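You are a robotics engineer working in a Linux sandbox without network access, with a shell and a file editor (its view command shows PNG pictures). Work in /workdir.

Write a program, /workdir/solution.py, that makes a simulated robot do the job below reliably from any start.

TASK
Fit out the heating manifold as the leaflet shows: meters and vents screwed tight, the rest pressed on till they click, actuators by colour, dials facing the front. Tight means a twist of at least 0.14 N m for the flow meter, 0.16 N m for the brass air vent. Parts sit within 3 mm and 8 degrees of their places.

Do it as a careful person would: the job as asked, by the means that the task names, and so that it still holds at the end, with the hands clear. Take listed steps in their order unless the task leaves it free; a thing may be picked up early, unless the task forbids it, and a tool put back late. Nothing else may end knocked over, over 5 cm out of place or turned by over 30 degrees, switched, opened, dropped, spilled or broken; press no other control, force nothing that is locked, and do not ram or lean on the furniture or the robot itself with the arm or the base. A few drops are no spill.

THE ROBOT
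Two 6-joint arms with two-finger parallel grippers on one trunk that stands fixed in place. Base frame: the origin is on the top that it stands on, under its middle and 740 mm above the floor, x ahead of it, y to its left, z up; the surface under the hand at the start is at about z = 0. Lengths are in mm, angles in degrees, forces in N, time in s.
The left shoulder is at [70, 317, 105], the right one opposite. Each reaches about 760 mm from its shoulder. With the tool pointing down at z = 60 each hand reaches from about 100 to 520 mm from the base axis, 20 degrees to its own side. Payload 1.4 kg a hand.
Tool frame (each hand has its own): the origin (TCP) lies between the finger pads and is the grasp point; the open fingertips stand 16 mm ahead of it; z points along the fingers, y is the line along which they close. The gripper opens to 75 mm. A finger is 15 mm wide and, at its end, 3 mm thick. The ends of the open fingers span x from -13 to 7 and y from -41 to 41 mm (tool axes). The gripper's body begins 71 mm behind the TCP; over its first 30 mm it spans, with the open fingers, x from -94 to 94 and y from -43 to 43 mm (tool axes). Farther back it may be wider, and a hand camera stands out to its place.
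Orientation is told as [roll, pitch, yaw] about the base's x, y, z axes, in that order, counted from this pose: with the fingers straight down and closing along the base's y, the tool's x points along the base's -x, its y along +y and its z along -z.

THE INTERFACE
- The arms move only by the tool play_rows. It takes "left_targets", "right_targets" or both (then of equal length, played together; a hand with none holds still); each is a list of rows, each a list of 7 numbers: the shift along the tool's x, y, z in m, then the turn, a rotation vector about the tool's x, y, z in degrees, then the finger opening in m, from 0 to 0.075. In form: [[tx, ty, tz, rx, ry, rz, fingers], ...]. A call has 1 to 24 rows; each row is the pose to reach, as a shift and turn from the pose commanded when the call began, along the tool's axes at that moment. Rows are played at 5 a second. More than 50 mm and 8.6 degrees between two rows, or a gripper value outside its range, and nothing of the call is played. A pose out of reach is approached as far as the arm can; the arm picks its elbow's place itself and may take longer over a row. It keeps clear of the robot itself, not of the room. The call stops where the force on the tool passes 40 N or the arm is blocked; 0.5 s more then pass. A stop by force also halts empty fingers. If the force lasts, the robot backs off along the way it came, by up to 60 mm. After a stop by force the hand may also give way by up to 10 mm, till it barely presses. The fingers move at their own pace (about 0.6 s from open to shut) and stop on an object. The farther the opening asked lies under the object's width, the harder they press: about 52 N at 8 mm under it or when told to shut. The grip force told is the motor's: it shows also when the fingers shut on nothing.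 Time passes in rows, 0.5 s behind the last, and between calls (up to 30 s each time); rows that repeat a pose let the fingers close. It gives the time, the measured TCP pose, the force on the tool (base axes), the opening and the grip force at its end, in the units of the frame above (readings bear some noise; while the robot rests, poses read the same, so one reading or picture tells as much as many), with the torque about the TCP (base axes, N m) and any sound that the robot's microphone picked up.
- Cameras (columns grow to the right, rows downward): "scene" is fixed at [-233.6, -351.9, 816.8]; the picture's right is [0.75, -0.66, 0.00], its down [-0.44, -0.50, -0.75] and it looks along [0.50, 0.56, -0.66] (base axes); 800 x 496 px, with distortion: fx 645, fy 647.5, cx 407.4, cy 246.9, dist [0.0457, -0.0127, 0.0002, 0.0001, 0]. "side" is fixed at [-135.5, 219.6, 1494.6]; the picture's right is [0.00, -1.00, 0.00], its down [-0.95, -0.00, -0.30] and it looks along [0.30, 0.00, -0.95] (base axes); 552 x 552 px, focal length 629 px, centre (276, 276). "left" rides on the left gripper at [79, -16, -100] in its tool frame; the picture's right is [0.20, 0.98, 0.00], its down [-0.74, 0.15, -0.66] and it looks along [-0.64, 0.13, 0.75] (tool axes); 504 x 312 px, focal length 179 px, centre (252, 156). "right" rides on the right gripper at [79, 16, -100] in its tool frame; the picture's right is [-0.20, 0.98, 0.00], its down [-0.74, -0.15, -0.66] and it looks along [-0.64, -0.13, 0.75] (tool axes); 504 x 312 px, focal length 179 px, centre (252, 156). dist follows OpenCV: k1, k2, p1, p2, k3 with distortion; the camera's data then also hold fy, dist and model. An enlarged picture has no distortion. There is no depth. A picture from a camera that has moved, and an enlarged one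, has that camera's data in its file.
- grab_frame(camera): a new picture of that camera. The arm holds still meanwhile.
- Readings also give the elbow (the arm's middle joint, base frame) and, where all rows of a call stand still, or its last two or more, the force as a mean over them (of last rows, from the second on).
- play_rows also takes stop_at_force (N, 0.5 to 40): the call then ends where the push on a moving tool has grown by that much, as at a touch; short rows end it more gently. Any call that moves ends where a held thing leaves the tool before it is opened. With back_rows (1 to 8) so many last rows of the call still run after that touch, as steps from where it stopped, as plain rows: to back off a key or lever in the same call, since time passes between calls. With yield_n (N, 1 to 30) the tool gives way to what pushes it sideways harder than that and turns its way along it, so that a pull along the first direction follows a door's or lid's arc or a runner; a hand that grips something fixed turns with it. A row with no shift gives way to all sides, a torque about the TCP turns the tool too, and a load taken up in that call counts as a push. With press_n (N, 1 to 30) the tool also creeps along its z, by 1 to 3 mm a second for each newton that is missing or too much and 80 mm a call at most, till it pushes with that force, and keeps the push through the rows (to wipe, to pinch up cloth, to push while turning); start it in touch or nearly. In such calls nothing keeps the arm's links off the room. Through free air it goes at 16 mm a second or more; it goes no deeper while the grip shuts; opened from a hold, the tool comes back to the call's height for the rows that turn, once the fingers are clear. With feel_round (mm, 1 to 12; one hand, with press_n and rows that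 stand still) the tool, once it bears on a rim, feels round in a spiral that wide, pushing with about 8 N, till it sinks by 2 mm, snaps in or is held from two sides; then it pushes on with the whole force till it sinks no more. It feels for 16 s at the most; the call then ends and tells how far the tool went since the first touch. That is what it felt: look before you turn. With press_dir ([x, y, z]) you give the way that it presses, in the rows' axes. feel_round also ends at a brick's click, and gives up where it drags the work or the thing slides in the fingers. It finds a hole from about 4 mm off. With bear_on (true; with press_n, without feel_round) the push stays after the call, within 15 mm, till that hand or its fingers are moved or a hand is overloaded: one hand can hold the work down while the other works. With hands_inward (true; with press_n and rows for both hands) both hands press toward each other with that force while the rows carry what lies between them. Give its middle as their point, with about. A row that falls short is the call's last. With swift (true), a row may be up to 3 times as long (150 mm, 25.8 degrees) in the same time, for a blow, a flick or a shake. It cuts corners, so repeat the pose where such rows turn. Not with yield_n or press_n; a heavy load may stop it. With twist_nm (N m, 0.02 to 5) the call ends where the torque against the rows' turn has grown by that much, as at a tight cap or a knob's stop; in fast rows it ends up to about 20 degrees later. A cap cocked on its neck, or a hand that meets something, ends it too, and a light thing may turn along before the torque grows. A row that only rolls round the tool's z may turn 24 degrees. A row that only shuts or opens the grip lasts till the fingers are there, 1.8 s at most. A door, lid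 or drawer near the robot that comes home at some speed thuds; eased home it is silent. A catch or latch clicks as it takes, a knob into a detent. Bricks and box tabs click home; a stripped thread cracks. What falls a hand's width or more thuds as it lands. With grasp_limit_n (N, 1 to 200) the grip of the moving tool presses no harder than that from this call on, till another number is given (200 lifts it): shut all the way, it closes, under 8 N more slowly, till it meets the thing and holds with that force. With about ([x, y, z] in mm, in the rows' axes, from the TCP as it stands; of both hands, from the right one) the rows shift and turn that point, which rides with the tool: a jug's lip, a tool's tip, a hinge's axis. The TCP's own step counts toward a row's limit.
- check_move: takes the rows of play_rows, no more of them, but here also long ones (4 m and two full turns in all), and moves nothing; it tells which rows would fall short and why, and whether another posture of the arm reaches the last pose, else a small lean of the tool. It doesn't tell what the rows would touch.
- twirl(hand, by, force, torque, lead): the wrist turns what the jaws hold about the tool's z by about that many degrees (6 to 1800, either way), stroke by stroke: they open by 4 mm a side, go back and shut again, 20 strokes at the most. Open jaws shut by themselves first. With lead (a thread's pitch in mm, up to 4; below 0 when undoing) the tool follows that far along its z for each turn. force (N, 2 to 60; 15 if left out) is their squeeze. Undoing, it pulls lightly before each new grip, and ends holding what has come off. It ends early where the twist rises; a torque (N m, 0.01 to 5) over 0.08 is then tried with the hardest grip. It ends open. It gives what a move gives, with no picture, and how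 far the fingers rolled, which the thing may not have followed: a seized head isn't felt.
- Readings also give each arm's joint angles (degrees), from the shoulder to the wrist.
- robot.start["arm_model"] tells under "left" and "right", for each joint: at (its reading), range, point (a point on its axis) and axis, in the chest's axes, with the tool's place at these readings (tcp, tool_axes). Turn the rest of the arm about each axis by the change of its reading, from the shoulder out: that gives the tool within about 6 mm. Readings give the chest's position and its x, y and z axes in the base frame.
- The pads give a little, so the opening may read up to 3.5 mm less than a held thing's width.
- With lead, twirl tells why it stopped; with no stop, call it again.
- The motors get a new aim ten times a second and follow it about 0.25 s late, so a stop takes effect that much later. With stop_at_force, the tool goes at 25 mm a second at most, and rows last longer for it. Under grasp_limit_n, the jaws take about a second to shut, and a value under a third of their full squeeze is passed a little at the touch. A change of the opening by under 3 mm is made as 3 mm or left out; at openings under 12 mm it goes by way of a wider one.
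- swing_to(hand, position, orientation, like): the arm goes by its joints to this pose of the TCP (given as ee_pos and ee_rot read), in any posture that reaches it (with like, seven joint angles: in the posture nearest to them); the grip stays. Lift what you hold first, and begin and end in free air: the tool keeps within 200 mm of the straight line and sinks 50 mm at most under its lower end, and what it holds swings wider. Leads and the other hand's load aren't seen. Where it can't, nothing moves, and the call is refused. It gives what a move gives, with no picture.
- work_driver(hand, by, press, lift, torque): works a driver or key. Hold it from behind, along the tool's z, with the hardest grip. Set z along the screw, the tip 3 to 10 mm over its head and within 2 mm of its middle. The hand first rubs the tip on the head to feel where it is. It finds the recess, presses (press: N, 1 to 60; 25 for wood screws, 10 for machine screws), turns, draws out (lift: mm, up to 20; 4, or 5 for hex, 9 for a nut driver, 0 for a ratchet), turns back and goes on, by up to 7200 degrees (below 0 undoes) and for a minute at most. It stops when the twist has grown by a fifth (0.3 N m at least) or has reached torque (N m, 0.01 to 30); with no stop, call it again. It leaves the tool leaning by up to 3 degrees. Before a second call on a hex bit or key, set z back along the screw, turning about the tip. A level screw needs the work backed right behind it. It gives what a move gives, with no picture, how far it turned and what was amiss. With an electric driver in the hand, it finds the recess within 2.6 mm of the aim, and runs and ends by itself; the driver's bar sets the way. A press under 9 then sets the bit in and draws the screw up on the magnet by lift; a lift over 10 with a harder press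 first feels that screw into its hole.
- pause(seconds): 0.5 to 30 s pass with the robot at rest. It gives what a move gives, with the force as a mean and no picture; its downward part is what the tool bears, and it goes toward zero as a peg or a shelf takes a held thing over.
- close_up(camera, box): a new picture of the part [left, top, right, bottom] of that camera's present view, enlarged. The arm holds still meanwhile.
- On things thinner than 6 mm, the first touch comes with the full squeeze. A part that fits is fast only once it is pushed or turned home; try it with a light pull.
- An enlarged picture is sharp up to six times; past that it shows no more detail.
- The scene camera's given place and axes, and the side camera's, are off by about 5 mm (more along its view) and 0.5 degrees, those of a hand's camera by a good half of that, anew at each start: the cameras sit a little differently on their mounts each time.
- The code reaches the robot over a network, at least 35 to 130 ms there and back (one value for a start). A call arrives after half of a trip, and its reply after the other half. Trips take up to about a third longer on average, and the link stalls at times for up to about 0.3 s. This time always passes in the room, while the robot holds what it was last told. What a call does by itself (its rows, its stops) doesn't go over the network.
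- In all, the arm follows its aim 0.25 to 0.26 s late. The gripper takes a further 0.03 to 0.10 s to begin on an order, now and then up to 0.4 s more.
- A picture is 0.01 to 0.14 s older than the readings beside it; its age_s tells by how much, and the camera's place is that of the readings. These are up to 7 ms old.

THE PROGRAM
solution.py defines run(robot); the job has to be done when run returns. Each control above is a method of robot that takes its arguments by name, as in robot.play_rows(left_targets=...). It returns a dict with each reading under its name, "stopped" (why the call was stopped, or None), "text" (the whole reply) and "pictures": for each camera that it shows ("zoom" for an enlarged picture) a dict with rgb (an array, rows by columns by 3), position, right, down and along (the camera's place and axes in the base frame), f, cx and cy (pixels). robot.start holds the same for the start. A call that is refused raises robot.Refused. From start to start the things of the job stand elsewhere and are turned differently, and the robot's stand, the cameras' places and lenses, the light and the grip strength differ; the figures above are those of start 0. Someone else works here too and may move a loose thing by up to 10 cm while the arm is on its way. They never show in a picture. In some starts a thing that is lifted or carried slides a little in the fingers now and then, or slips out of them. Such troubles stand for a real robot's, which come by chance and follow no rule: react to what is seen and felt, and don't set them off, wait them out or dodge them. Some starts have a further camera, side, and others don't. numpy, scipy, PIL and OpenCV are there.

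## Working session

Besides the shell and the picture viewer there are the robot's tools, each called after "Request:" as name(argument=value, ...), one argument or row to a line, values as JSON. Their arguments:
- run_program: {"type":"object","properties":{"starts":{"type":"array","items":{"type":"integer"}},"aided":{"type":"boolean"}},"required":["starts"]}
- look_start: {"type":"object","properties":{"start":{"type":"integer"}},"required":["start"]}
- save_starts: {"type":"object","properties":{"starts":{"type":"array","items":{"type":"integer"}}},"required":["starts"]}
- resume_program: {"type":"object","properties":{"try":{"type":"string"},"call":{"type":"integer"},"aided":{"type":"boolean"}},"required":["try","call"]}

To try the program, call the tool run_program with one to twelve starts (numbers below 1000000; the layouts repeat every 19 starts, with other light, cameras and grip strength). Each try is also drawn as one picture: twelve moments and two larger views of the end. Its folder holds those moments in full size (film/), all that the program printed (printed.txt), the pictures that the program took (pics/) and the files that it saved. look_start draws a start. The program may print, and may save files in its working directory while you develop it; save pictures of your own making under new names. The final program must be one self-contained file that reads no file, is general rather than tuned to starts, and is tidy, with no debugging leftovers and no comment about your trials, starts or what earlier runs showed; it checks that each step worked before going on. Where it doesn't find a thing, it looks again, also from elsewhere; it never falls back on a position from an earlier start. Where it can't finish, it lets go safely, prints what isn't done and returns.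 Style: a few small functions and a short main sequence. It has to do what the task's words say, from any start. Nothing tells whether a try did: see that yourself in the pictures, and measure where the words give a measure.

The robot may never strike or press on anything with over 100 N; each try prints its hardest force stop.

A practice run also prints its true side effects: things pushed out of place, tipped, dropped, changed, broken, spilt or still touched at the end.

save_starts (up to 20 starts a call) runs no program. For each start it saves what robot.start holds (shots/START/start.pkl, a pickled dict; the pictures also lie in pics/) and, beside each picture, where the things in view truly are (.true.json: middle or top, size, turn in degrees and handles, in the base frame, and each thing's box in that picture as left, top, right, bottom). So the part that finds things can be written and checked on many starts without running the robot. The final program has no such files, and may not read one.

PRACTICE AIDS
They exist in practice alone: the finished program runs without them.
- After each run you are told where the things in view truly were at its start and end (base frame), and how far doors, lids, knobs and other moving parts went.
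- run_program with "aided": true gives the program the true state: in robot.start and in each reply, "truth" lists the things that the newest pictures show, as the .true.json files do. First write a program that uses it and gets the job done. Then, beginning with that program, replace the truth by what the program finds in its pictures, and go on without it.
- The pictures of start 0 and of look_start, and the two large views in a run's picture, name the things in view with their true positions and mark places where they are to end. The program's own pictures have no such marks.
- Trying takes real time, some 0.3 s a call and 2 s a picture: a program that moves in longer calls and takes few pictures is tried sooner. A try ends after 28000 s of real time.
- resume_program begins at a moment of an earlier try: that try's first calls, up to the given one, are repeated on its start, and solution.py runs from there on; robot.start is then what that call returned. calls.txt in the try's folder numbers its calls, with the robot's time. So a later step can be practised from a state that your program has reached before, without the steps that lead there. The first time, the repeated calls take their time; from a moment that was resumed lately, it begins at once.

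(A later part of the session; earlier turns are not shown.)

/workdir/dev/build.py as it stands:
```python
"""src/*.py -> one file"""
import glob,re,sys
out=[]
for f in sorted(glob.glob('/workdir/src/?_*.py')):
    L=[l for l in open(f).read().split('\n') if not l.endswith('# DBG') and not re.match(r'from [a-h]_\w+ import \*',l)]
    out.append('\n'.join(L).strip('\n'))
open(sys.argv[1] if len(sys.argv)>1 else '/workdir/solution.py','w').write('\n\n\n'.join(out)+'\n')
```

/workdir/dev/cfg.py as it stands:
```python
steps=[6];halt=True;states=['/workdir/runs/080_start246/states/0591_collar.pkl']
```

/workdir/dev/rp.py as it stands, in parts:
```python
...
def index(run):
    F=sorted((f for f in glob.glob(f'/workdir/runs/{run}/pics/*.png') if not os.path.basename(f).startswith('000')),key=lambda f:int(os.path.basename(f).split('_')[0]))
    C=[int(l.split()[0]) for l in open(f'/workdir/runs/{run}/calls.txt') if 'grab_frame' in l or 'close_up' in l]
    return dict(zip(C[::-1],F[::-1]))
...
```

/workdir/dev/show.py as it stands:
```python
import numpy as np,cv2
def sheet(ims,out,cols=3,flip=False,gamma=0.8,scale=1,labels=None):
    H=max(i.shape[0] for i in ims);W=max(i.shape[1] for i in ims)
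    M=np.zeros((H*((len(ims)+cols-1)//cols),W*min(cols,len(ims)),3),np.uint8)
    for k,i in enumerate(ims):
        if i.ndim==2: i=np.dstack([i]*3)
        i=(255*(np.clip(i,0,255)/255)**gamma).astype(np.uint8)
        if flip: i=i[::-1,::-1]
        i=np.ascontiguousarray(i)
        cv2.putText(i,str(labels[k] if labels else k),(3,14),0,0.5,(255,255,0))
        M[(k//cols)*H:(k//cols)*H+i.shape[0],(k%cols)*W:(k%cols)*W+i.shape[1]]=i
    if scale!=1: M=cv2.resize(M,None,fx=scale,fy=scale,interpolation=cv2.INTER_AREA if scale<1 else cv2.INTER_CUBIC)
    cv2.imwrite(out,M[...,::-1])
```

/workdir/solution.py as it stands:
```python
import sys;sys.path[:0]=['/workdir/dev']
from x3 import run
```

Request:
resume_program(
  try="080_start246",
  call=591,
)

```text
start 246: the program ran to its end; ended at 1412 s after 86 calls; force stops 0; side effects: none; picture: runs/081_start246/film.png
truly, at the start (base frame, mm): flow meter middle [203.0, -217.0, 53.0], turned -84.0 degrees; flow meter middle [210.0, -283.0, 53.0], turned -84.0 degrees; flow meter middle [217.0, -349.0, 53.0], turned -84.0 degrees; flow meter middle [266.0, -211.0, 53.0], turned -84.0 degrees; red locking collar middle [614.0, 434.0, 11.0], turned 164.0 degrees; red locking collar middle [328.0, 365.0, 11.0], turned -67.0 degrees; red locking collar middle [185.0, 322.0, 11.0], turned 118.0 degrees; red locking collar middle [336.0, 294.0, 11.0], turned 173.0 degrees; brass air vent middle [273.0, -276.0, 52.0], turned -84.0 degrees; brass air vent middle [280.0, -342.0, 52.0], turned -84.0 degrees; green actuator middle [417.0, 257.0, 26.0], turned -101.0 degrees; yellow actuator middle [297.0, 528.0, 21.0], turned 61.0 degrees; purple actuator middle [452.0, 324.0, 26.0], turned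 -110.0 degrees; orange actuator middle [258.0, 344.0, 26.0], turned -63.0 degrees; red valve handle middle [152.0, 424.0, 9.0], turned -157.0 degrees; blue valve handle middle [566.0, 342.0, 9.0], turned 44.0 degrees
truly, at the end (base frame, mm): flow meter middle [285.0, 60.0, 121.0], turned -72.0 degrees; flow meter middle [285.0, -40.0, 121.0], turned -23.0 degrees; flow meter middle [285.0, 10.0, 121.0], turned 60.0 degrees; flow meter middle [285.0, 110.0, 121.0], turned -11.0 degrees; red locking collar middle [614.0, 434.0, 11.0], turned 164.0 degrees; red locking collar middle [285.0, 110.0, 95.0], turned -36.0 degrees; red locking collar middle [285.0, 10.0, 95.0], turned 177.0 degrees; red locking collar middle [285.0, 60.0, 95.0], turned 8.0 degrees; brass air vent middle [273.0, -276.0, 52.0], turned -84.0 degrees; brass air vent middle [280.0, -342.0, 52.0], turned -84.0 degrees; green actuator middle [417.0, 257.0, 26.0], turned -101.0 degrees; yellow actuator middle [297.0, 528.0, 21.0], turned 61.0 degrees; purple actuator middle [452.0, 324.0, 26.0], turned -110.0 degrees; orange actuator middle [258.0, 344.0, 26.0], turned -63.0 degrees; red valve handle middle [152.0, 424.0, 9.0], turned -157.0 degrees; blue valve handle middle [566.0, 342.0, 9.0], turned 44.0 degrees
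steps 1 [] calls 677 MB 294 cpu 14 []
```

```bash
cd /workdir; grep -E "pick|deliver|SETB|rests" runs/081_start246/log.txt | cut -c1-120; echo "steps=range(18);halt=True" > dev/cfg.py; rm -rf runs/0[0-7]*/pics; python dev/build.py; wc solution.py; cp solution.py old/solution_082.py; grep -n "DBG\|log(\|snap(\|STATE\|open(" solution.py | head; python -c "import solution"; python -m pyflakes solution.py 2>&1 | head -5; du -sh runs
```

```text
 591  pick collar [144.9 -43.9  11. ] 6.15 left 0
 602  deliver 4.63 [145.8  75.9   0. ]
 611  pick collar [146.   75.5  11. ] 6.08 left 3
 624  deliver 6.61 [293.8  18.7  83.2]
 645   rests [ 0.7  0.3 34.8]
 670   rests [ 1.  -2.2  0. ]
 1969 12408 96309 solution.py
348:    log = np.log(np.asarray(rgb, np.float32) + 6)
989:        total, weight = total + worth[..., None] * np.log(sample(view.smooth, view.project(points)) + 6), weight + worth
python3.13: No module named pyflakes
28G	runs
```

Request:
run_program(
  starts=[250,251,252,253,254,255],
)

```text
start 250: the program ran to its end; ended at 3168 s after 1625 calls; force stops 0; side effects: none; picture: runs/082_start250/film.png
truly, at the start (base frame, mm): flow meter middle [265.0, -436.0, 53.0], turned -100.0 degrees; flow meter middle [254.0, -501.0, 53.0], turned -100.0 degrees; flow meter middle [243.0, -566.0, 53.0], turned -100.0 degrees; flow meter middle [328.0, -446.0, 53.0], turned -100.0 degrees; red locking collar middle [190.0, 170.0, 11.0], turned -164.0 degrees; red locking collar middle [430.0, 252.0, 11.0], turned -125.0 degrees; red locking collar middle [251.0, 337.0, 11.0], turned 164.0 degrees; red locking collar middle [181.0, -12.0, 11.0], turned 35.0 degrees; brass air vent middle [317.0, -512.0, 52.0], turned -100.0 degrees;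 brass air vent middle [306.0, -577.0, 52.0], turned -100.0 degrees; green actuator middle [271.0, 113.0, 26.0], turned -61.0 degrees; yellow actuator middle [323.0, 283.0, 21.0], turned -17.0 degrees; purple actuator middle [478.0, 60.0, 26.0], turned -101.0 degrees; orange actuator middle [508.0, 201.0, 26.0], turned -52.0 degrees; red valve handle middle [156.0, 352.0, 9.0], turned 105.0 degrees; blue valve handle middle [545.0, -119.0, 9.0], turned 20.0 degrees
truly, at the end (base frame, mm): flow meter middle [285.0, -140.0, 121.0], turned 2.0 degrees; flow meter middle [285.0, -90.0, 121.0], turned 77.0 degrees; flow meter middle [285.0, -190.0, 121.0], turned 16.0 degrees; flow meter middle [285.0, -240.0, 121.0], turned 3.0 degrees; red locking collar middle [285.0, -90.0, 95.0], turned -43.0 degrees; red locking collar middle [285.0, -240.0, 95.0], turned 176.0 degrees; red locking collar middle [285.0, -140.0, 95.0], turned 132.0 degrees; red locking collar middle [285.0, -190.0, 95.0], turned -116.0 degrees; brass air vent middle [285.0, -306.0, 120.0], turned 22.0 degrees; brass air vent middle [375.0, -306.0, 160.0], turned 41.0 degrees; green actuator middle [375.0, -90.0, 156.0], turned -119.0 degrees; yellow actuator middle [375.0, -140.0, 156.0], turned 128.0 degrees; purple actuator middle [375.0, -190.0, 156.0], turned -115.0 degrees; orange actuator middle [375.0, -240.0, 156.0], turned -7.0 degrees; red valve handle middle [285.0, 32.0, 104.0], turned 90.0 degrees; blue valve handle middle [375.0, 32.0, 144.0], turned 89.0 degrees
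All parts are fitted.

start 251: the program ran to its end; ended at 3584 s after 1819 calls; force stops 0; side effects: none; picture: runs/082_start251/film.png
truly, at the start (base frame, mm): flow meter middle [271.0, -240.0, 53.0], turned -96.0 degrees; flow meter middle [264.0, -305.0, 53.0], turned -96.0 degrees; flow meter middle [257.0, -371.0, 53.0], turned -96.0 degrees; flow meter middle [334.0, -246.0, 53.0], turned -96.0 degrees; red locking collar middle [103.0, 119.0, 11.0], turned -7.0 degrees; red locking collar middle [122.0, 372.0, 11.0], turned 120.0 degrees; red locking collar middle [446.0, 363.0, 11.0], turned 126.0 degrees; red locking collar middle [676.0, 324.0, 11.0], turned 119.0 degrees; brass air vent middle [328.0, -312.0, 52.0], turned -96.0 degrees; brass air vent middle [321.0, -377.0, 52.0], turned -96.0 degrees; green actuator middle [353.0, 279.0, 26.0], turned -112.0 degrees; yellow actuator middle [374.0, 435.0, 21.0], turned -69.0 degrees; purple actuator middle [464.0, 293.0, 21.0], turned -12.0 degrees; orange actuator middle [338.0, 365.0, 26.0], turned -88.0 degrees; red valve handle middle [484.0, 67.0, 9.0], turned -25.0 degrees; blue valve handle middle [454.0, 230.0, 9.0], turned 3.0 degrees
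truly, at the end (base frame, mm): flow meter middle [285.0, -40.0, 121.0], turned -42.0 degrees; flow meter middle [285.0, -90.0, 121.0], turned -28.0 degrees; flow meter middle [285.0, 10.0, 121.0], turned 81.0 degrees; flow meter middle [285.0, 60.0, 121.0], turned -17.0 degrees; red locking collar middle [285.0, 10.0, 95.0], turned 130.0 degrees; red locking collar middle [285.0, -90.0, 95.0], turned -112.0 degrees; red locking collar middle [285.0, 60.0, 95.0], turned -174.0 degrees; red locking collar middle [285.0, -40.0, 95.0], turned 16.0 degrees; brass air vent middle [375.0, -156.0, 160.0], turned 6.0 degrees; brass air vent middle [285.0, -156.0, 120.0], turned 21.0 degrees; green actuator middle [375.0, 60.0, 156.0], turned 143.0 degrees; yellow actuator middle [375.0, 10.0, 156.0], turned 111.0 degrees; purple actuator middle [375.0, -40.0, 156.0], turned 112.0 degrees; orange actuator middle [375.0, -90.0, 156.0], turned 175.0 degrees; red valve handle middle [285.0, 182.0, 104.0], turned 91.0 degrees; blue valve handle middle [375.0, 182.0, 144.0], turned 92.0 degrees
All parts are fitted.

start 252: the program ran to its end; ended at 2924 s after 1503 calls; force stops 0; side effects: none; picture: runs/082_start252/film.png
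truly, at the start (base frame, mm): flow meter middle [254.0, -88.0, 53.0], turned -65.0 degrees; flow meter middle [282.0, -147.0, 53.0], turned -65.0 degrees; flow meter middle [310.0, -207.0, 53.0], turned -65.0 degrees; flow meter middle [312.0, -60.0, 53.0], turned -65.0 degrees; red locking collar middle [436.0, 484.0, 11.0], turned 159.0 degrees; red locking collar middle [219.0, 259.0, 11.0], turned 87.0 degrees; red locking collar middle [148.0, 467.0, 11.0], turned -108.0 degrees; red locking collar middle [476.0, 690.0, 11.0], turned 46.0 degrees; brass air vent middle [340.0, -120.0, 52.0], turned -65.0 degrees; brass air vent middle [368.0, -180.0, 52.0], turned -65.0 degrees; green actuator middle [328.0, 525.0, 26.0], turned -60.0 degrees; yellow actuator middle [291.0, 643.0, 26.0], turned -83.0 degrees; purple actuator middle [592.0, 446.0, 21.0], turned 61.0 degrees; orange actuator middle [378.0, 642.0, 26.0], turned -97.0 degrees; red valve handle middle [132.0, 641.0, 9.0], turned -160.0 degrees; blue valve handle middle [497.0, 552.0, 9.0], turned 116.0 degrees
truly, at the end (base frame, mm): flow meter middle [285.0, 310.0, 121.0], turned 36.0 degrees; flow meter middle [285.0, 260.0, 121.0], turned 48.0 degrees; flow meter middle [285.0, 210.0, 121.0], turned 64.0 degrees; flow meter middle [285.0, 160.0, 121.0], turned -27.0 degrees; red locking collar middle [285.0, 310.0, 95.0], turned -67.0 degrees; red locking collar middle [285.0, 210.0, 95.0], turned 118.0 degrees; red locking collar middle [285.0, 260.0, 95.0], turned -150.0 degrees; red locking collar middle [285.0, 160.0, 95.0], turned -38.0 degrees; brass air vent middle [285.0, 94.0, 120.0], turned -109.0 degrees; brass air vent middle [375.0, 94.0, 160.0], turned 37.0 degrees; green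 actuator middle [375.0, 310.0, 156.0], turned -135.0 degrees; yellow actuator middle [375.0, 260.0, 156.0], turned 98.0 degrees; purple actuator middle [375.0, 210.0, 156.0], turned 110.0 degrees; orange actuator middle [375.0, 160.0, 156.0], turned 173.0 degrees; red valve handle middle [285.0, 432.0, 104.0], turned 90.0 degrees; blue valve handle middle [375.0, 432.0, 144.0], turned 90.0 degrees
All parts are fitted.

start 253: the program ran to its end; ended at 3116 s after 1597 calls; force stops 0; side effects: none; picture: runs/082_start253/film.png
truly, at the start (base frame, mm): flow meter middle [318.0, -493.0, 53.0], turned -108.0 degrees; flow meter middle [298.0, -556.0, 53.0], turned -108.0 degrees; flow meter middle [277.0, -618.0, 53.0], turned -108.0 degrees; flow meter middle [379.0, -512.0, 53.0], turned -108.0 degrees; red locking collar middle [214.0, -112.0, 11.0], turned 81.0 degrees; red locking collar middle [585.0, 43.0, 11.0], turned -17.0 degrees; red locking collar middle [462.0, 259.0, 11.0], turned -32.0 degrees; red locking collar middle [504.0, 51.0, 11.0], turned 32.0 degrees; brass air vent middle [358.0, -575.0, 52.0], turned -108.0 degrees; brass air vent middle [338.0, -638.0, 52.0], turned -108.0 degrees; green actuator middle [322.0, -54.0, 26.0], turned -64.0 degrees; yellow actuator middle [320.0, 271.0, 21.0], turned 54.0 degrees; purple actuator middle [501.0, -27.0, 26.0], turned -124.0 degrees; orange actuator middle [371.0, 134.0, 26.0], turned -119.0 degrees; red valve handle middle [231.0, -259.0, 9.0], turned 15.0 degrees; blue valve handle middle [423.0, -99.0, 9.0], turned 128.0 degrees
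truly, at the end (base frame, mm): flow meter middle [285.0, -190.0, 121.0], turned -57.0 degrees; flow meter middle [285.0, -240.0, 121.0], turned -103.0 degrees; flow meter middle [285.0, -340.0, 121.0], turned -90.0 degrees; flow meter middle [285.0, -290.0, 121.0], turned -100.0 degrees; red locking collar middle [285.0, -240.0, 95.0], turned 8.0 degrees; red locking collar middle [285.0, -340.0, 95.0], turned -139.0 degrees; red locking collar middle [285.0, -190.0, 95.0], turned 88.0 degrees; red locking collar middle [285.0, -290.0, 95.0], turned -72.0 degrees; brass air vent middle [285.0, -406.0, 120.0], turned -115.0 degrees; brass air vent middle [375.0, -406.0, 160.0], turned -69.0 degrees; green actuator middle [375.0, -190.0, 156.0], turned -147.0 degrees; yellow actuator middle [375.0, -240.0, 156.0], turned -37.0 degrees; purple actuator middle [375.0, -290.0, 156.0], turned -168.0 degrees; orange actuator middle [375.0, -340.0, 156.0], turned 149.0 degrees; red valve handle middle [285.0, -68.0, 104.0], turned 91.0 degrees; blue valve handle middle [375.0, -68.0, 144.0], turned 91.0 degrees
All parts are fitted.

start 254: the program ran to its end; ended at 3188 s after 1551 calls; force stops 0; side effects: none; picture: runs/082_start254/film.png
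truly, at the start (base frame, mm): flow meter middle [336.0, -484.0, 53.0], turned -93.0 degrees; flow meter middle [332.0, -549.0, 53.0], turned -93.0 degrees; flow meter middle [328.0, -615.0, 53.0], turned -93.0 degrees; flow meter middle [399.0, -487.0, 53.0], turned -93.0 degrees; red locking collar middle [380.0, 93.0, 11.0], turned -70.0 degrees; red locking collar middle [138.0, -305.0, 11.0], turned 4.0 degrees; red locking collar middle [604.0, -112.0, 11.0], turned -66.0 degrees; red locking collar middle [119.0, -175.0, 11.0], turned 172.0 degrees; brass air vent middle [396.0, -553.0, 52.0], turned -93.0 degrees; brass air vent middle [392.0, -619.0, 52.0], turned -93.0 degrees; green actuator middle [456.0, -33.0, 26.0], turned -120.0 degrees; yellow actuator middle [313.0, 164.0, 26.0], turned -88.0 degrees; purple actuator middle [458.0, 45.0, 26.0], turned -82.0 degrees; orange actuator middle [385.0, 18.0, 26.0], turned -107.0 degrees; red valve handle middle [245.0, 143.0, 9.0], turned -108.0 degrees; blue valve handle middle [373.0, 284.0, 9.0], turned -163.0 degrees
truly, at the end (base frame, mm): flow meter middle [285.0, -340.0, 121.0], turned 1.0 degrees; flow meter middle [285.0, -190.0, 121.0], turned 34.0 degrees; flow meter middle [285.0, -240.0, 121.0], turned -12.0 degrees; flow meter middle [285.0, -290.0, 121.0], turned -41.0 degrees; red locking collar middle [285.0, -240.0, 95.0], turned 172.0 degrees; red locking collar middle [285.0, -340.0, 95.0], turned -104.0 degrees; red locking collar middle [285.0, -290.0, 95.0], turned -158.0 degrees; red locking collar middle [285.0, -190.0, 95.0], turned -113.0 degrees; brass air vent middle [375.0, -406.0, 160.0], turned -24.0 degrees; brass air vent middle [285.0, -406.0, 120.0], turned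 -38.0 degrees; green actuator middle [375.0, -190.0, 156.0], turned -88.0 degrees; yellow actuator middle [375.0, -240.0, 156.0], turned -43.0 degrees; purple actuator middle [375.0, -290.0, 156.0], turned -168.0 degrees; orange actuator middle [375.0, -340.0, 156.0], turned 134.0 degrees; red valve handle middle [285.0, -68.0, 104.0], turned 91.0 degrees; blue valve handle middle [375.0, -68.0, 144.0], turned 90.0 degrees
All parts are fitted.

start 255: the program ran to its end; ended at 3739 s after 1983 calls; force stops 0; side effects: none; picture: runs/082_start255/film.png
truly, at the start (base frame, mm): flow meter middle [127.0, -4.0, 53.0], turned -61.0 degrees; flow meter middle [160.0, -62.0, 53.0], turned -61.0 degrees; flow meter middle [192.0, -119.0, 53.0], turned -61.0 degrees; flow meter middle [183.0, 27.0, 53.0], turned -61.0 degrees; red locking collar middle [420.0, 640.0, 11.0], turned 53.0 degrees; red locking collar middle [181.0, 363.0, 11.0], turned -170.0 degrees; red locking collar middle [154.0, 627.0, 11.0], turned 26.0 degrees; red locking collar middle [497.0, 663.0, 11.0], turned 173.0 degrees; brass air vent middle [215.0, -30.0, 52.0], turned -61.0 degrees; brass air vent middle [248.0, -88.0, 52.0], turned -61.0 degrees; green actuator middle [469.0, 400.0, 26.0], turned -74.0 degrees; yellow actuator middle [435.0, 766.0, 21.0], turned 76.0 degrees; purple actuator middle [464.0, 552.0, 21.0], turned 90.0 degrees; orange actuator middle [370.0, 566.0, 26.0], turned -89.0 degrees; red valve handle middle [270.0, 578.0, 9.0], turned 73.0 degrees; blue valve handle middle [575.0, 318.0, 9.0], turned -116.0 degrees
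truly, at the end (base frame, mm): 
All parts are fitted.
```

```bash
cd /workdir; ls runs | tail -8; ls runs/082_start255 runs/082_start255/film; cat runs/082_start255/printed.txt | tail -3; cmp solution.py old/solution_082.py && echo same
```

```text
080_start249
081_start246
082_start250
082_start251
082_start252
082_start253
082_start254
082_start255
runs/082_start255:
calls.txt
film
film.png
pics
printed.txt
solution.py

runs/082_start255/film:
00_0s.png
01_83s.png
02_153s.png
03_342s.png
04_664s.png
05_913s.png
06_1258s.png
07_1557s.png
08_2130s.png
09_2902s.png
10_3218s.png
11_3739s.png
All parts are fitted.
same
```

View /workdir/runs/082_start255/film.png

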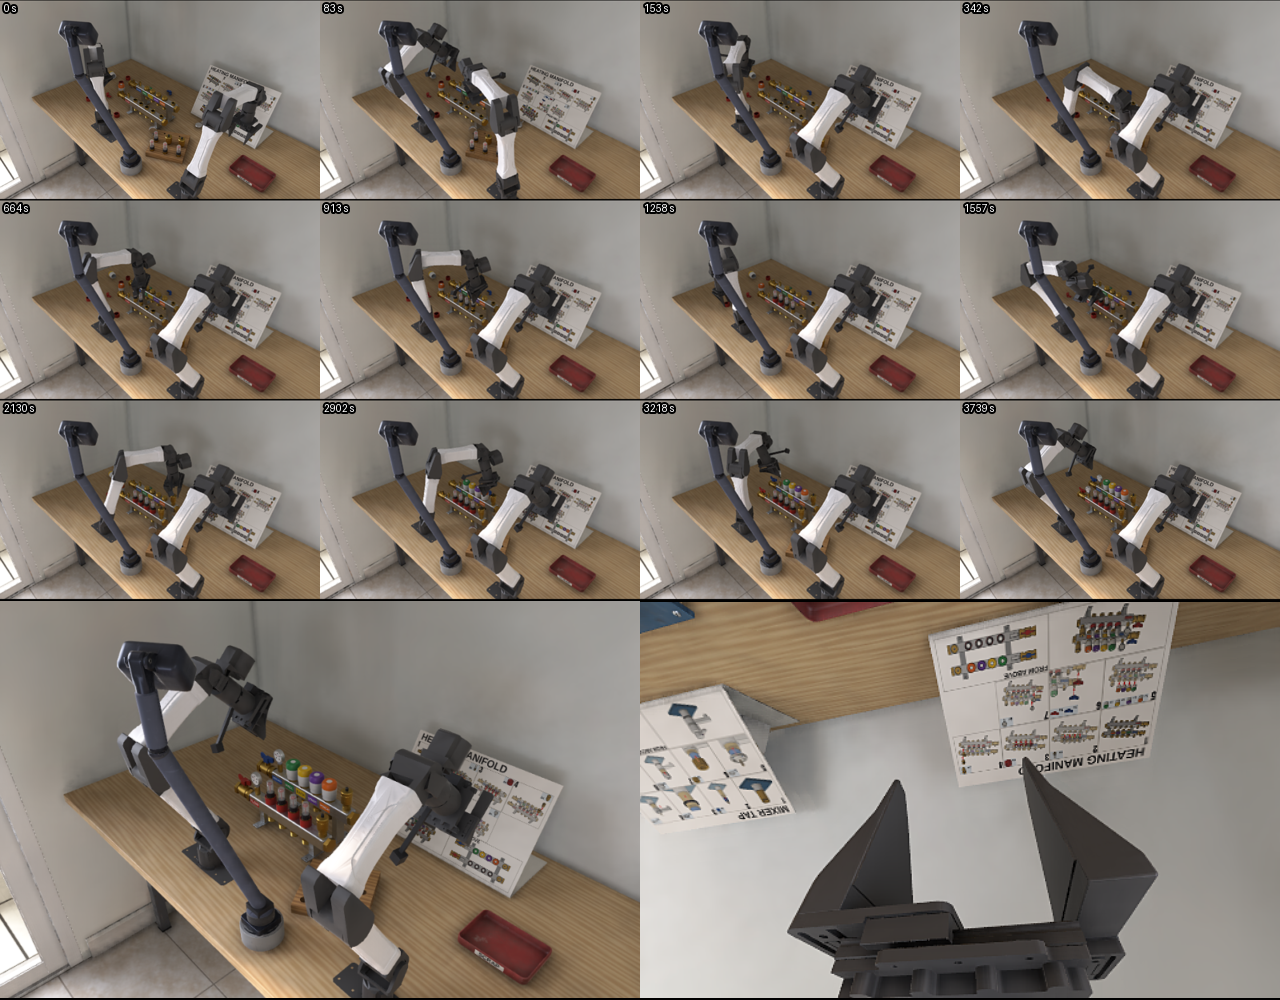

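```bash
cd /workdir; ls runs/082_start255/pics | tail -12; ls runs/082_start255/pics | wc -l; tail -12 runs/082_start255/calls.txt | cut -c1-200; cat dev/dials.py
```

```text
976_left.json
976_left.png
977_zoom.json
977_zoom.png
990_zoom.json
990_zoom.png
991_left.json
991_left.png
992_left.json
992_left.png
993_zoom.json
993_zoom.png
828
1972 3717.9 s play_rows
1973 3719.6 s play_rows
1974 3721.7 s play_rows
1975 3723.1 s play_rows
1976 3724.2 s play_rows
1977 3726.2 s play_rows
1978 3732.8 s play_rows
1979 3733.0 s close_up
1980 3733.1 s grab_frame
1981 3733.4 s close_up
1982 3736.9 s play_rows
1983 3739.4 s play_rows
"""dials.py runprefix: the last check of each dial -> tmp/s.png"""
import sys,glob,cv2,re
sys.path.insert(0,'/workdir/dev')
from show import sheet
F=[]
for run in sorted(glob.glob(f'/workdir/runs/{sys.argv[1]}*')):
    L=open(run+'/log.txt').read().split('\n')
    ok=[l for l,n in zip(L,L[1:]+['']) if re.search('check dial.*thought',l) and 'SETBACK' not in n]
    print(run[-8:],[re.search(r'(\S+) *\] thought',l)[1]+'/'+re.search(r'print (\S+)',l)[1] for l in ok],end='; ')
    for l in ok: F+=glob.glob(f'{run}/snaps/{int(l[:4]):04d}_check_dial*')
sheet([cv2.imread(f)[...,::-1] for f in F],'/workdir/tmp/s.png',6,labels=[f.split('/')[-3][9:] for f in F],gamma=0.7,scale=0.45)
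```

```bash
cd /workdir; cat > dev/dials2.py <<'E'
"""dials2.py runprefix: the last close checks of the built program -> tmp/s.png"""
import sys,glob,cv2,re,os
sys.path.insert(0,'/workdir/dev')
from show import sheet
F=[];N=int(sys.argv[2]) if len(sys.argv)>2 else 3
for run in sorted(glob.glob(f'/workdir/runs/{sys.argv[1]}*')):
    C=[l.split() for l in open(run+'/calls.txt') if l[0].isdigit()]
    k=[int(C[i][0]) for i in range(3,len(C)) if [c[3] for c in C[i-2:i+1]]==['close_up','grab_frame','close_up'] and C[i-3][3]!='grab_frame']
    P=sorted(glob.glob(run+'/pics/*_zoom.png'),key=lambda f:int(os.path.basename(f).split('_')[0]))
    Z=[int(c[0]) for c in C if c[3]=='close_up']
    print(run[-8:],len(P),len(Z),k[-N:],os.path.basename(P[-1]),end='; ')
    F+=[P[Z.index(n)] for n in k[-N:] if Z.index(n)<len(P)]
sheet([cv2.imread(f)[...,::-1] for f in F],'/workdir/tmp/s.png',6,labels=[f.split('/')[-3][9:]+' '+os.path.basename(f)[:4] for f in F],gamma=0.7,scale=0.45)
E
python dev/dials2.py 082
```

```text
start250 145 145 [971, 1507, 1623] 1697_zoom.png; start251 157 157 [1654, 1796, 1817] 1893_zoom.png; start252 125 125 [985, 1403, 1501] 1572_zoom.png; start253 139 139 [867, 1501, 1594] 1667_zoom.png; start254 131 131 [896, 1329, 1549] 1622_zoom.png; start255 180 180 [997, 1779, 1981] 2056_zoom.png; 
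```

View /workdir/tmp/s.png

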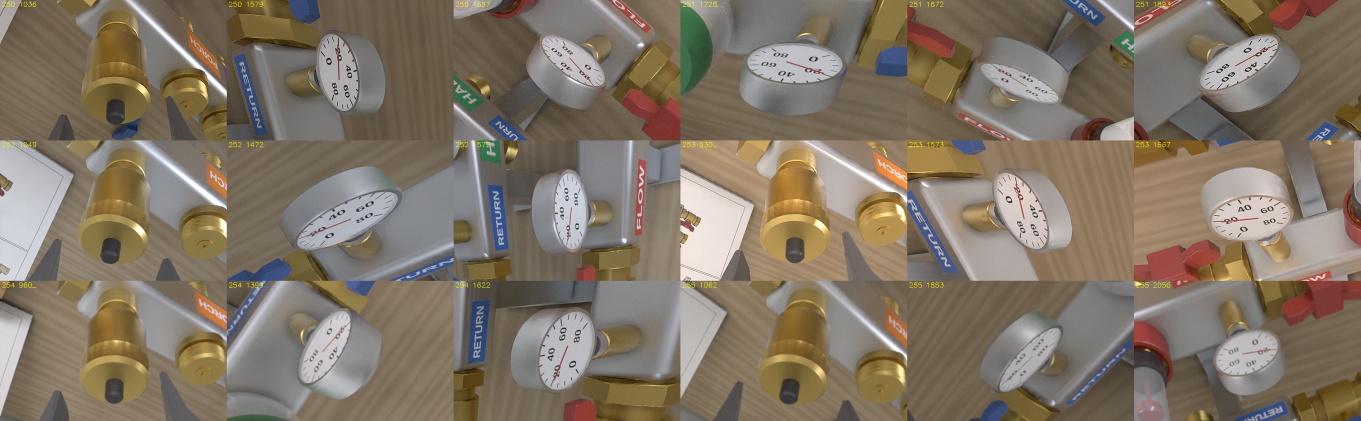

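```bash
cd /workdir; python - <<'E'
import cv2,glob,os,numpy as np
a=cv2.imread('runs/082_start255/film/11_3739s.png');print(a.shape)
h,w=a.shape[:2];c=a[int(h*.33):int(h*.68),int(w*.33):int(w*.6)]
c=cv2.resize(c,None,fx=620/c.shape[0],fy=620/c.shape[0],interpolation=cv2.INTER_CUBIC)
P=sorted(glob.glob('runs/082_start255/pics/*_left.png'),key=lambda f:int(os.path.basename(f).split('_')[0]))
b=cv2.imread(P[-1]);b=cv2.resize(b,None,fx=620/b.shape[0],fy=620/b.shape[0],interpolation=cv2.INTER_CUBIC)
cv2.imwrite('tmp/s.png',(255*(np.hstack([c,b])/255.)**0.75).astype('uint8'))
E
```

```text
(400, 640, 3)
```

View /workdir/tmp/s.png

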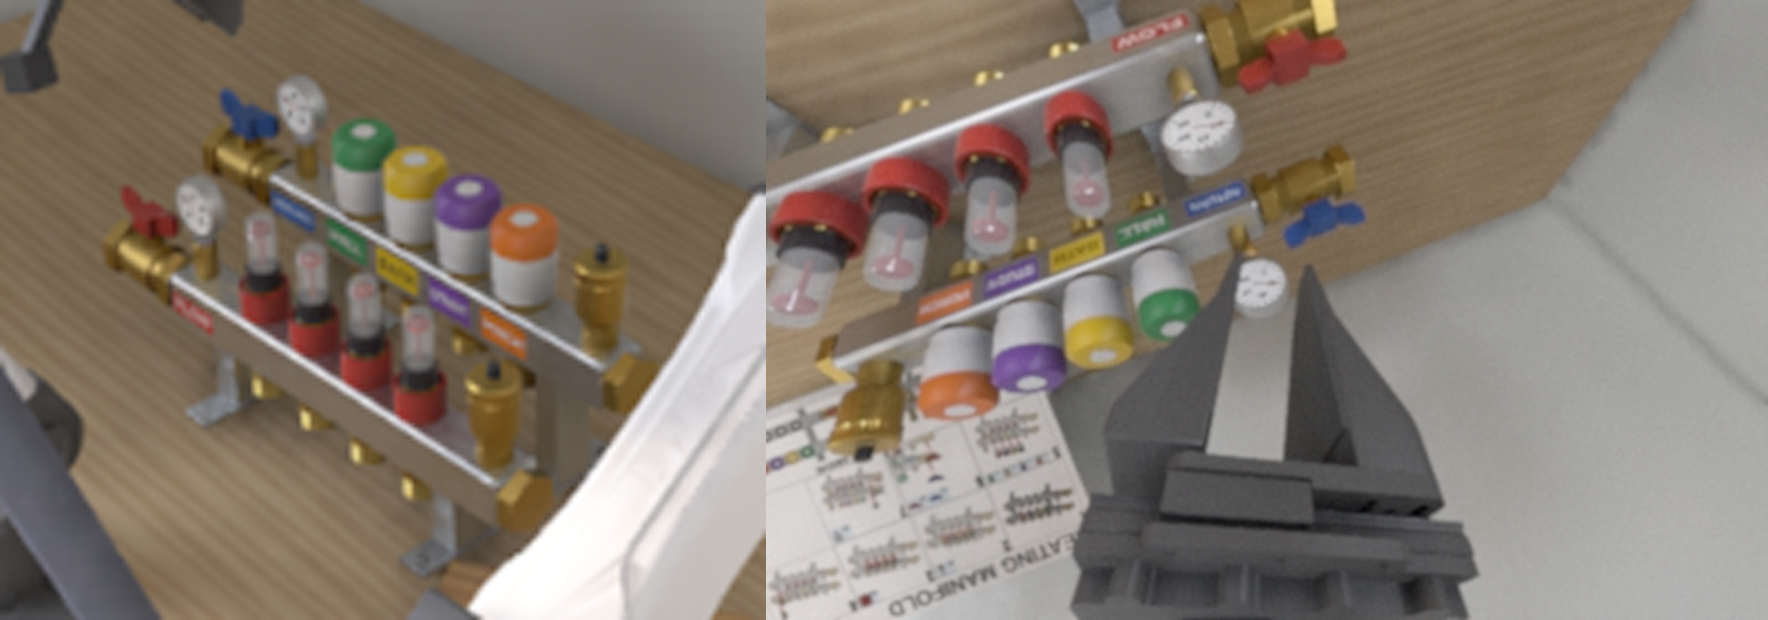

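Request:
run_program(
  starts=[256,257,258,259,260,261],
)

```text
start 256: the program ran to its end; ended at 2863 s after 1501 calls; force stops 0; side effects: none; picture: runs/083_start256/film.png
truly, at the start (base frame, mm): flow meter middle [256.0, -467.0, 53.0], turned -89.0 degrees; flow meter middle [257.0, -533.0, 53.0], turned -89.0 degrees; flow meter middle [258.0, -599.0, 53.0], turned -89.0 degrees; flow meter middle [320.0, -466.0, 53.0], turned -89.0 degrees; red locking collar middle [575.0, 149.0, 11.0], turned -100.0 degrees; red locking collar middle [98.0, -151.0, 11.0], turned -160.0 degrees; red locking collar middle [159.0, -154.0, 11.0], turned -27.0 degrees; red locking collar middle [94.0, 38.0, 11.0], turned -70.0 degrees; brass air vent middle [321.0, -532.0, 52.0], turned -89.0 degrees; brass air vent middle [322.0, -598.0, 52.0], turned -89.0 degrees; green actuator middle [299.0, 12.0, 21.0], turned -58.0 degrees; yellow actuator middle [375.0, 172.0, 21.0], turned 10.0 degrees; purple actuator middle [463.0, 62.0, 26.0], turned -95.0 degrees; orange actuator middle [437.0, -10.0, 26.0], turned -57.0 degrees; red valve handle middle [232.0, 226.0, 9.0], turned 9.0 degrees; blue valve handle middle [517.0, -13.0, 9.0], turned 90.0 degrees
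truly, at the end (base frame, mm): flow meter middle [285.0, -290.0, 121.0], turned 5.0 degrees; flow meter middle [285.0, -190.0, 121.0], turned -12.0 degrees; flow meter middle [285.0, -240.0, 121.0], turned -28.0 degrees; flow meter middle [285.0, -340.0, 121.0], turned 17.0 degrees; red locking collar middle [285.0, -340.0, 95.0], turned -56.0 degrees; red locking collar middle [285.0, -290.0, 95.0], turned 63.0 degrees; red locking collar middle [285.0, -190.0, 95.0], turned 35.0 degrees; red locking collar middle [285.0, -240.0, 95.0], turned 38.0 degrees; brass air vent middle [285.0, -406.0, 120.0], turned -2.0 degrees; brass air vent middle [375.0, -406.0, 160.0], turned -25.0 degrees; green actuator middle [375.0, -190.0, 156.0], turned -169.0 degrees; yellow actuator middle [375.0, -240.0, 156.0], turned -83.0 degrees; purple actuator middle [375.0, -290.0, 156.0], turned -64.0 degrees; orange actuator middle [375.0, -340.0, 156.0], turned -119.0 degrees; red valve handle middle [285.0, -68.0, 104.0], turned 92.0 degrees; blue valve handle middle [375.0, -68.0, 144.0], turned 91.0 degrees
All parts are fitted.

start 257: the program ran to its end; ended at 3100 s after 1616 calls; force stops 0; side effects: none; picture: runs/083_start257/film.png
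truly, at the start (base frame, mm): flow meter middle [159.0, -30.0, 53.0], turned -92.0 degrees; flow meter middle [157.0, -96.0, 53.0], turned -92.0 degrees; flow meter middle [155.0, -162.0, 53.0], turned -92.0 degrees; flow meter middle [223.0, -33.0, 53.0], turned -92.0 degrees; red locking collar middle [190.0, 803.0, 11.0], turned -38.0 degrees; red locking collar middle [227.0, 556.0, 11.0], turned 111.0 degrees; red locking collar middle [290.0, 659.0, 11.0], turned -89.0 degrees; red locking collar middle [12.0, 513.0, 11.0], turned -132.0 degrees; brass air vent middle [221.0, -98.0, 52.0], turned -92.0 degrees; brass air vent middle [219.0, -164.0, 52.0], turned -92.0 degrees; green actuator middle [366.0, 534.0, 21.0], turned 177.0 degrees; yellow actuator middle [460.0, 696.0, 21.0], turned 170.0 degrees; purple actuator middle [476.0, 541.0, 21.0], turned 163.0 degrees; orange actuator middle [362.0, 649.0, 26.0], turned -121.0 degrees; red valve handle middle [620.0, 346.0, 9.0], turned 113.0 degrees; blue valve handle middle [514.0, 291.0, 9.0], turned 16.0 degrees
truly, at the end (base frame, mm): flow meter middle [285.0, 310.0, 121.0], turned -30.0 degrees; flow meter middle [285.0, 260.0, 121.0], turned -13.0 degrees; flow meter middle [285.0, 160.0, 121.0], turned -114.0 degrees; flow meter middle [285.0, 210.0, 121.0], turned -57.0 degrees; red locking collar middle [285.0, 160.0, 95.0], turned 170.0 degrees; red locking collar middle [285.0, 310.0, 95.0], turned 155.0 degrees; red locking collar middle [285.0, 260.0, 95.0], turned -150.0 degrees; red locking collar middle [285.0, 210.0, 95.0], turned 3.0 degrees; brass air vent middle [285.0, 94.0, 120.0], turned -26.0 degrees; brass air vent middle [375.0, 94.0, 160.0], turned -70.0 degrees;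 green actuator middle [375.0, 310.0, 156.0], turned 171.0 degrees; yellow actuator middle [375.0, 260.0, 156.0], turned 96.0 degrees; purple actuator middle [375.0, 210.0, 156.0], turned 110.0 degrees; orange actuator middle [375.0, 160.0, 156.0], turned 119.0 degrees; red valve handle middle [285.0, 432.0, 104.0], turned 89.0 degrees; blue valve handle middle [375.0, 432.0, 144.0], turned 90.0 degrees
All parts are fitted.

start 258: the program ran to its end; ended at 3112 s after 1591 calls; force stops 0; side effects: none; picture: runs/083_start258/film.png
truly, at the start (base frame, mm): flow meter middle [274.0, -365.0, 53.0], turned -93.0 degrees; flow meter middle [271.0, -431.0, 53.0], turned -93.0 degrees; flow meter middle [268.0, -497.0, 53.0], turned -93.0 degrees; flow meter middle [338.0, -368.0, 53.0], turned -93.0 degrees; red locking collar middle [361.0, 207.0, 11.0], turned -19.0 degrees; red locking collar middle [176.0, -44.0, 11.0], turned -165.0 degrees; red locking collar middle [238.0, -147.0, 11.0], turned 80.0 degrees; red locking collar middle [450.0, 32.0, 11.0], turned -65.0 degrees; brass air vent middle [335.0, -434.0, 52.0], turned -93.0 degrees; brass air vent middle [332.0, -500.0, 52.0], turned -93.0 degrees; green actuator middle [364.0, 131.0, 26.0], turned -109.0 degrees; yellow actuator middle [490.0, 231.0, 21.0], turned -10.0 degrees; purple actuator middle [563.0, 91.0, 21.0], turned -166.0 degrees; orange actuator middle [262.0, 193.0, 26.0], turned -86.0 degrees; red valve handle middle [296.0, 100.0, 9.0], turned -112.0 degrees; blue valve handle middle [346.0, 350.0, 9.0], turned -126.0 degrees
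truly, at the end (base frame, mm): flow meter middle [285.0, -190.0, 121.0], turned 14.0 degrees; flow meter middle [285.0, -140.0, 121.0], turned 15.0 degrees; flow meter middle [285.0, -90.0, 121.0], turned 89.0 degrees; flow meter middle [285.0, -240.0, 121.0], turned 16.0 degrees; red locking collar middle [285.0, -140.0, 95.0], turned -109.0 degrees; red locking collar middle [285.0, -90.0, 95.0], turned -149.0 degrees; red locking collar middle [285.0, -240.0, 95.0], turned 22.0 degrees; red locking collar middle [285.0, -190.0, 95.0], turned 83.0 degrees; brass air vent middle [285.0, -306.0, 120.0], turned 4.0 degrees; brass air vent middle [375.0, -306.0, 160.0], turned 22.0 degrees; green actuator middle [375.0, -90.0, 156.0], turned -108.0 degrees; yellow actuator middle [375.0, -140.0, 156.0], turned 129.0 degrees; purple actuator middle [375.0, -190.0, 156.0], turned -144.0 degrees; orange actuator middle [375.0, -240.0, 156.0], turned -71.0 degrees; red valve handle middle [285.0, 32.0, 104.0], turned 92.0 degrees; blue valve handle middle [375.0, 32.0, 144.0], turned 91.0 degrees
All parts are fitted.

start 259: the program ran to its end; ended at 3008 s after 1535 calls; force stops 0; side effects: none; picture: runs/083_start259/film.png
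truly, at the start (base frame, mm): flow meter middle [257.0, -533.0, 53.0], turned -90.0 degrees; flow meter middle [257.0, -599.0, 53.0], turned -90.0 degrees; flow meter middle [256.0, -665.0, 53.0], turned -90.0 degrees; flow meter middle [321.0, -533.0, 53.0], turned -90.0 degrees; red locking collar middle [614.0, 0.0, 11.0], turned -97.0 degrees; red locking collar middle [398.0, 221.0, 11.0], turned -164.0 degrees; red locking collar middle [134.0, -250.0, 11.0], turned -103.0 degrees; red locking collar middle [56.0, -169.0, 11.0], turned 91.0 degrees; brass air vent middle [321.0, -599.0, 52.0], turned -90.0 degrees; brass air vent middle [320.0, -665.0, 52.0], turned -90.0 degrees; green actuator middle [334.0, -19.0, 26.0], turned -112.0 degrees; yellow actuator middle [532.0, 272.0, 21.0], turned 80.0 degrees; purple actuator middle [438.0, -85.0, 21.0], turned 84.0 degrees; orange actuator middle [410.0, 48.0, 26.0], turned -76.0 degrees; red valve handle middle [102.0, 112.0, 9.0], turned -135.0 degrees; blue valve handle middle [320.0, 196.0, 9.0], turned 30.0 degrees
truly, at the end (base frame, mm): flow meter middle [285.0, -190.0, 121.0], turned -44.0 degrees; flow meter middle [285.0, -290.0, 121.0], turned -72.0 degrees; flow meter middle [285.0, -340.0, 121.0], turned -42.0 degrees; flow meter middle [285.0, -240.0, 121.0], turned -73.0 degrees; red locking collar middle [285.0, -340.0, 95.0], turned -10.0 degrees; red locking collar middle [285.0, -190.0, 95.0], turned -58.0 degrees; red locking collar middle [285.0, -290.0, 95.0], turned 171.0 degrees; red locking collar middle [285.0, -240.0, 95.0], turned 58.0 degrees; brass air vent middle [285.0, -406.0, 120.0], turned -8.0 degrees; brass air vent middle [375.0, -406.0, 160.0], turned -27.0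 degrees; green actuator middle [375.0, -190.0, 156.0], turned -126.0 degrees; yellow actuator middle [375.0, -240.0, 156.0], turned 36.0 degrees; purple actuator middle [375.0, -290.0, 156.0], turned 126.0 degrees; orange actuator middle [375.0, -340.0, 156.0], turned -179.0 degrees; red valve handle middle [285.0, -68.0, 104.0], turned 90.0 degrees; blue valve handle middle [375.0, -68.0, 144.0], turned 91.0 degrees
All parts are fitted.

start 260: the program ran to its end; ended at 3119 s after 1671 calls; force stops 0; side effects: none; picture: runs/083_start260/film.png
truly, at the start (base frame, mm): flow meter middle [170.0, 64.0, 53.0], turned -101.0 degrees; flow meter middle [158.0, -1.0, 53.0], turned -101.0 degrees; flow meter middle [146.0, -66.0, 53.0], turned -101.0 degrees; flow meter middle [233.0, 52.0, 53.0], turned -101.0 degrees; red locking collar middle [157.0, 426.0, 11.0], turned 108.0 degrees; red locking collar middle [145.0, 605.0, 11.0], turned -96.0 degrees; red locking collar middle [155.0, 362.0, 11.0], turned 150.0 degrees; brass air vent middle [221.0, -13.0, 52.0], turned -101.0 degrees; brass air vent middle [209.0, -78.0, 52.0], turned -101.0 degrees; green actuator middle [362.0, 516.0, 26.0], turned -59.0 degrees; yellow actuator middle [407.0, 741.0, 21.0], turned -114.0 degrees; purple actuator middle [510.0, 522.0, 21.0], turned -42.0 degrees; orange actuator middle [382.0, 647.0, 26.0], turned -99.0 degrees; red valve handle middle [294.0, 631.0, 9.0], turned 2.0 degrees; blue valve handle middle [471.0, 641.0, 9.0], turned -145.0 degrees; dial thermometer middle [164.0, 107.0, 7.0], turned 119.0 degrees
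truly, at the end (base frame, mm): flow meter middle [285.0, 260.0, 121.0], turned 33.0 degrees; flow meter middle [285.0, 210.0, 121.0], turned 19.0 degrees; flow meter middle [285.0, 310.0, 121.0], turned 62.0 degrees; flow meter middle [285.0, 160.0, 121.0], turned -130.0 degrees; red locking collar middle [285.0, 260.0, 95.0], turned 33.0 degrees; red locking collar middle [285.0, 160.0, 95.0], turned 13.0 degrees; red locking collar middle [285.0, 310.0, 95.0], turned -39.0 degrees; red locking collar middle [285.0, 210.0, 95.0], turned -20.0 degrees; brass air vent middle [285.0, 94.0, 120.0], turned 9.0 degrees; brass air vent middle [375.0, 94.0, 160.0], turned 16.0 degrees; green actuator middle [375.0, 310.0, 156.0], turned 46.0 degrees; yellow actuator middle [375.0, 260.0, 156.0], turned 100.0 degrees; purple actuator middle [375.0, 210.0, 156.0], turned 110.0 degrees; orange actuator middle [375.0, 160.0, 156.0], turned 169.0 degrees; red valve handle middle [285.0, 432.0, 104.0], turned 90.0 degrees; blue valve handle middle [375.0, 432.0, 144.0], turned 89.0 degrees
All parts are fitted.

start 261: the program ran to its end; ended at 3004 s after 1542 calls; force stops 0; side effects: none; picture: runs/083_start261/film.png
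truly, at the start (base frame, mm): flow meter middle [324.0, -413.0, 53.0], turned -93.0 degrees; flow meter middle [321.0, -479.0, 53.0], turned -93.0 degrees; flow meter middle [317.0, -545.0, 53.0], turned -93.0 degrees; flow meter middle [388.0, -416.0, 53.0], turned -93.0 degrees; red locking collar middle [242.0, 394.0, 11.0], turned 169.0 degrees; red locking collar middle [21.0, 100.0, 11.0], turned -2.0 degrees; red locking collar middle [248.0, -124.0, 11.0], turned -103.0 degrees; red locking collar middle [332.0, 48.0, 11.0], turned -51.0 degrees; brass air vent middle [385.0, -482.0, 52.0], turned -93.0 degrees; brass air vent middle [381.0, -548.0, 52.0], turned -93.0 degrees; green actuator middle [282.0, 154.0, 26.0], turned -95.0 degrees; yellow actuator middle [441.0, 294.0, 21.0], turned 116.0 degrees; purple actuator middle [581.0, 33.0, 26.0], turned -125.0 degrees; orange actuator middle [428.0, 98.0, 21.0], turned 41.0 degrees; red valve handle middle [512.0, 31.0, 9.0], turned -114.0 degrees; blue valve handle middle [220.0, 279.0, 9.0], turned -114.0 degrees
truly, at the end (base frame, mm): flow meter middle [285.0, -90.0, 121.0], turned 51.0 degrees; flow meter middle [285.0, -140.0, 121.0], turned 14.0 degrees; flow meter middle [285.0, -190.0, 121.0], turned 4.0 degrees; flow meter middle [285.0, -240.0, 121.0], turned -103.0 degrees; red locking collar middle [285.0, -90.0, 95.0], turned -26.0 degrees; red locking collar middle [285.0, -140.0, 95.0], turned -52.0 degrees; red locking collar middle [285.0, -190.0, 95.0], turned 4.0 degrees; red locking collar middle [285.0, -240.0, 95.0], turned 125.0 degrees; brass air vent middle [285.0, -306.0, 120.0], turned 5.0 degrees; brass air vent middle [375.0, -306.0, 160.0], turned 23.0 degrees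; green actuator middle [375.0, -90.0, 156.0], turned -126.0 degrees; yellow actuator middle [375.0, -140.0, 156.0], turned 178.0 degrees; purple actuator middle [375.0, -190.0, 156.0], turned -81.0 degrees; orange actuator middle [375.0, -240.0, 156.0], turned -165.0 degrees; red valve handle middle [285.0, 32.0, 104.0], turned 89.0 degrees; blue valve handle middle [375.0, 32.0, 144.0], turned 92.0 degrees
All parts are fitted.
```

```bash
cd /workdir; python dev/dials2.py 083 2; echo; cmp solution.py runs/083_start261/solution.py && cmp solution.py runs/082_start250/solution.py && echo "same file in all 12 tries"; grep -n "^import\|^from" solution.py; grep -nE "open\(|pickle|truth|DBG|print\(|/workdir" solution.py; grep -niE "#.*(start [0-9]|trial|run |earlier|debug)" solution.py; sed -n 1,22p solution.py; cat runs/08[23]*/printed.txt | sort | uniq -c
```

```text
start256 125 125 [1405, 1499] 1570_zoom.png; start257 148 148 [1497, 1614] 1685_zoom.png; start258 132 132 [1492, 1588] 1660_zoom.png; start259 136 136 [1445, 1533] 1604_zoom.png; start260 140 140 [1537, 1668] 1740_zoom.png; start261 125 125 [1467, 1540] 1612_zoom.png; 
same file in all 12 tries
6:import re
7:from contextlib import suppress
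8:from functools import cache, lru_cache, partial
9:from itertools import permutations, product
11:import cv2
12:import numpy as np
13:from numpy.linalg import inv, norm
14:from scipy.optimize import least_squares
15:from scipy.spatial import ConvexHull
16:from scipy.spatial.transform import Rotation
1963:        print(f"Nothing is fitted: {trouble}.")
1969:    print(f"Not fitted: {', '.join(name for name, _ in todo)}." if todo else "All parts are fitted.")
"""Fits out the heating manifold: flow meters, collars, vents, actuators, handles and dials.

Lengths are in mm and angles in degrees. A pose is a 4 x 4 matrix in the base frame. Every part has
its origin at its foot and its z along the way it is put on.
"""
import re
from contextlib import suppress
from functools import cache, lru_cache, partial
from itertools import permutations, product

import cv2
import numpy as np
from numpy.linalg import inv, norm
from scipy.optimize import least_squares
from scipy.spatial import ConvexHull
from scipy.spatial.transform import Rotation

# ---------------------------------------------------------------- geometry

UP = np.array([0, 0, 1.0])


     12 All parts are fitted.
```

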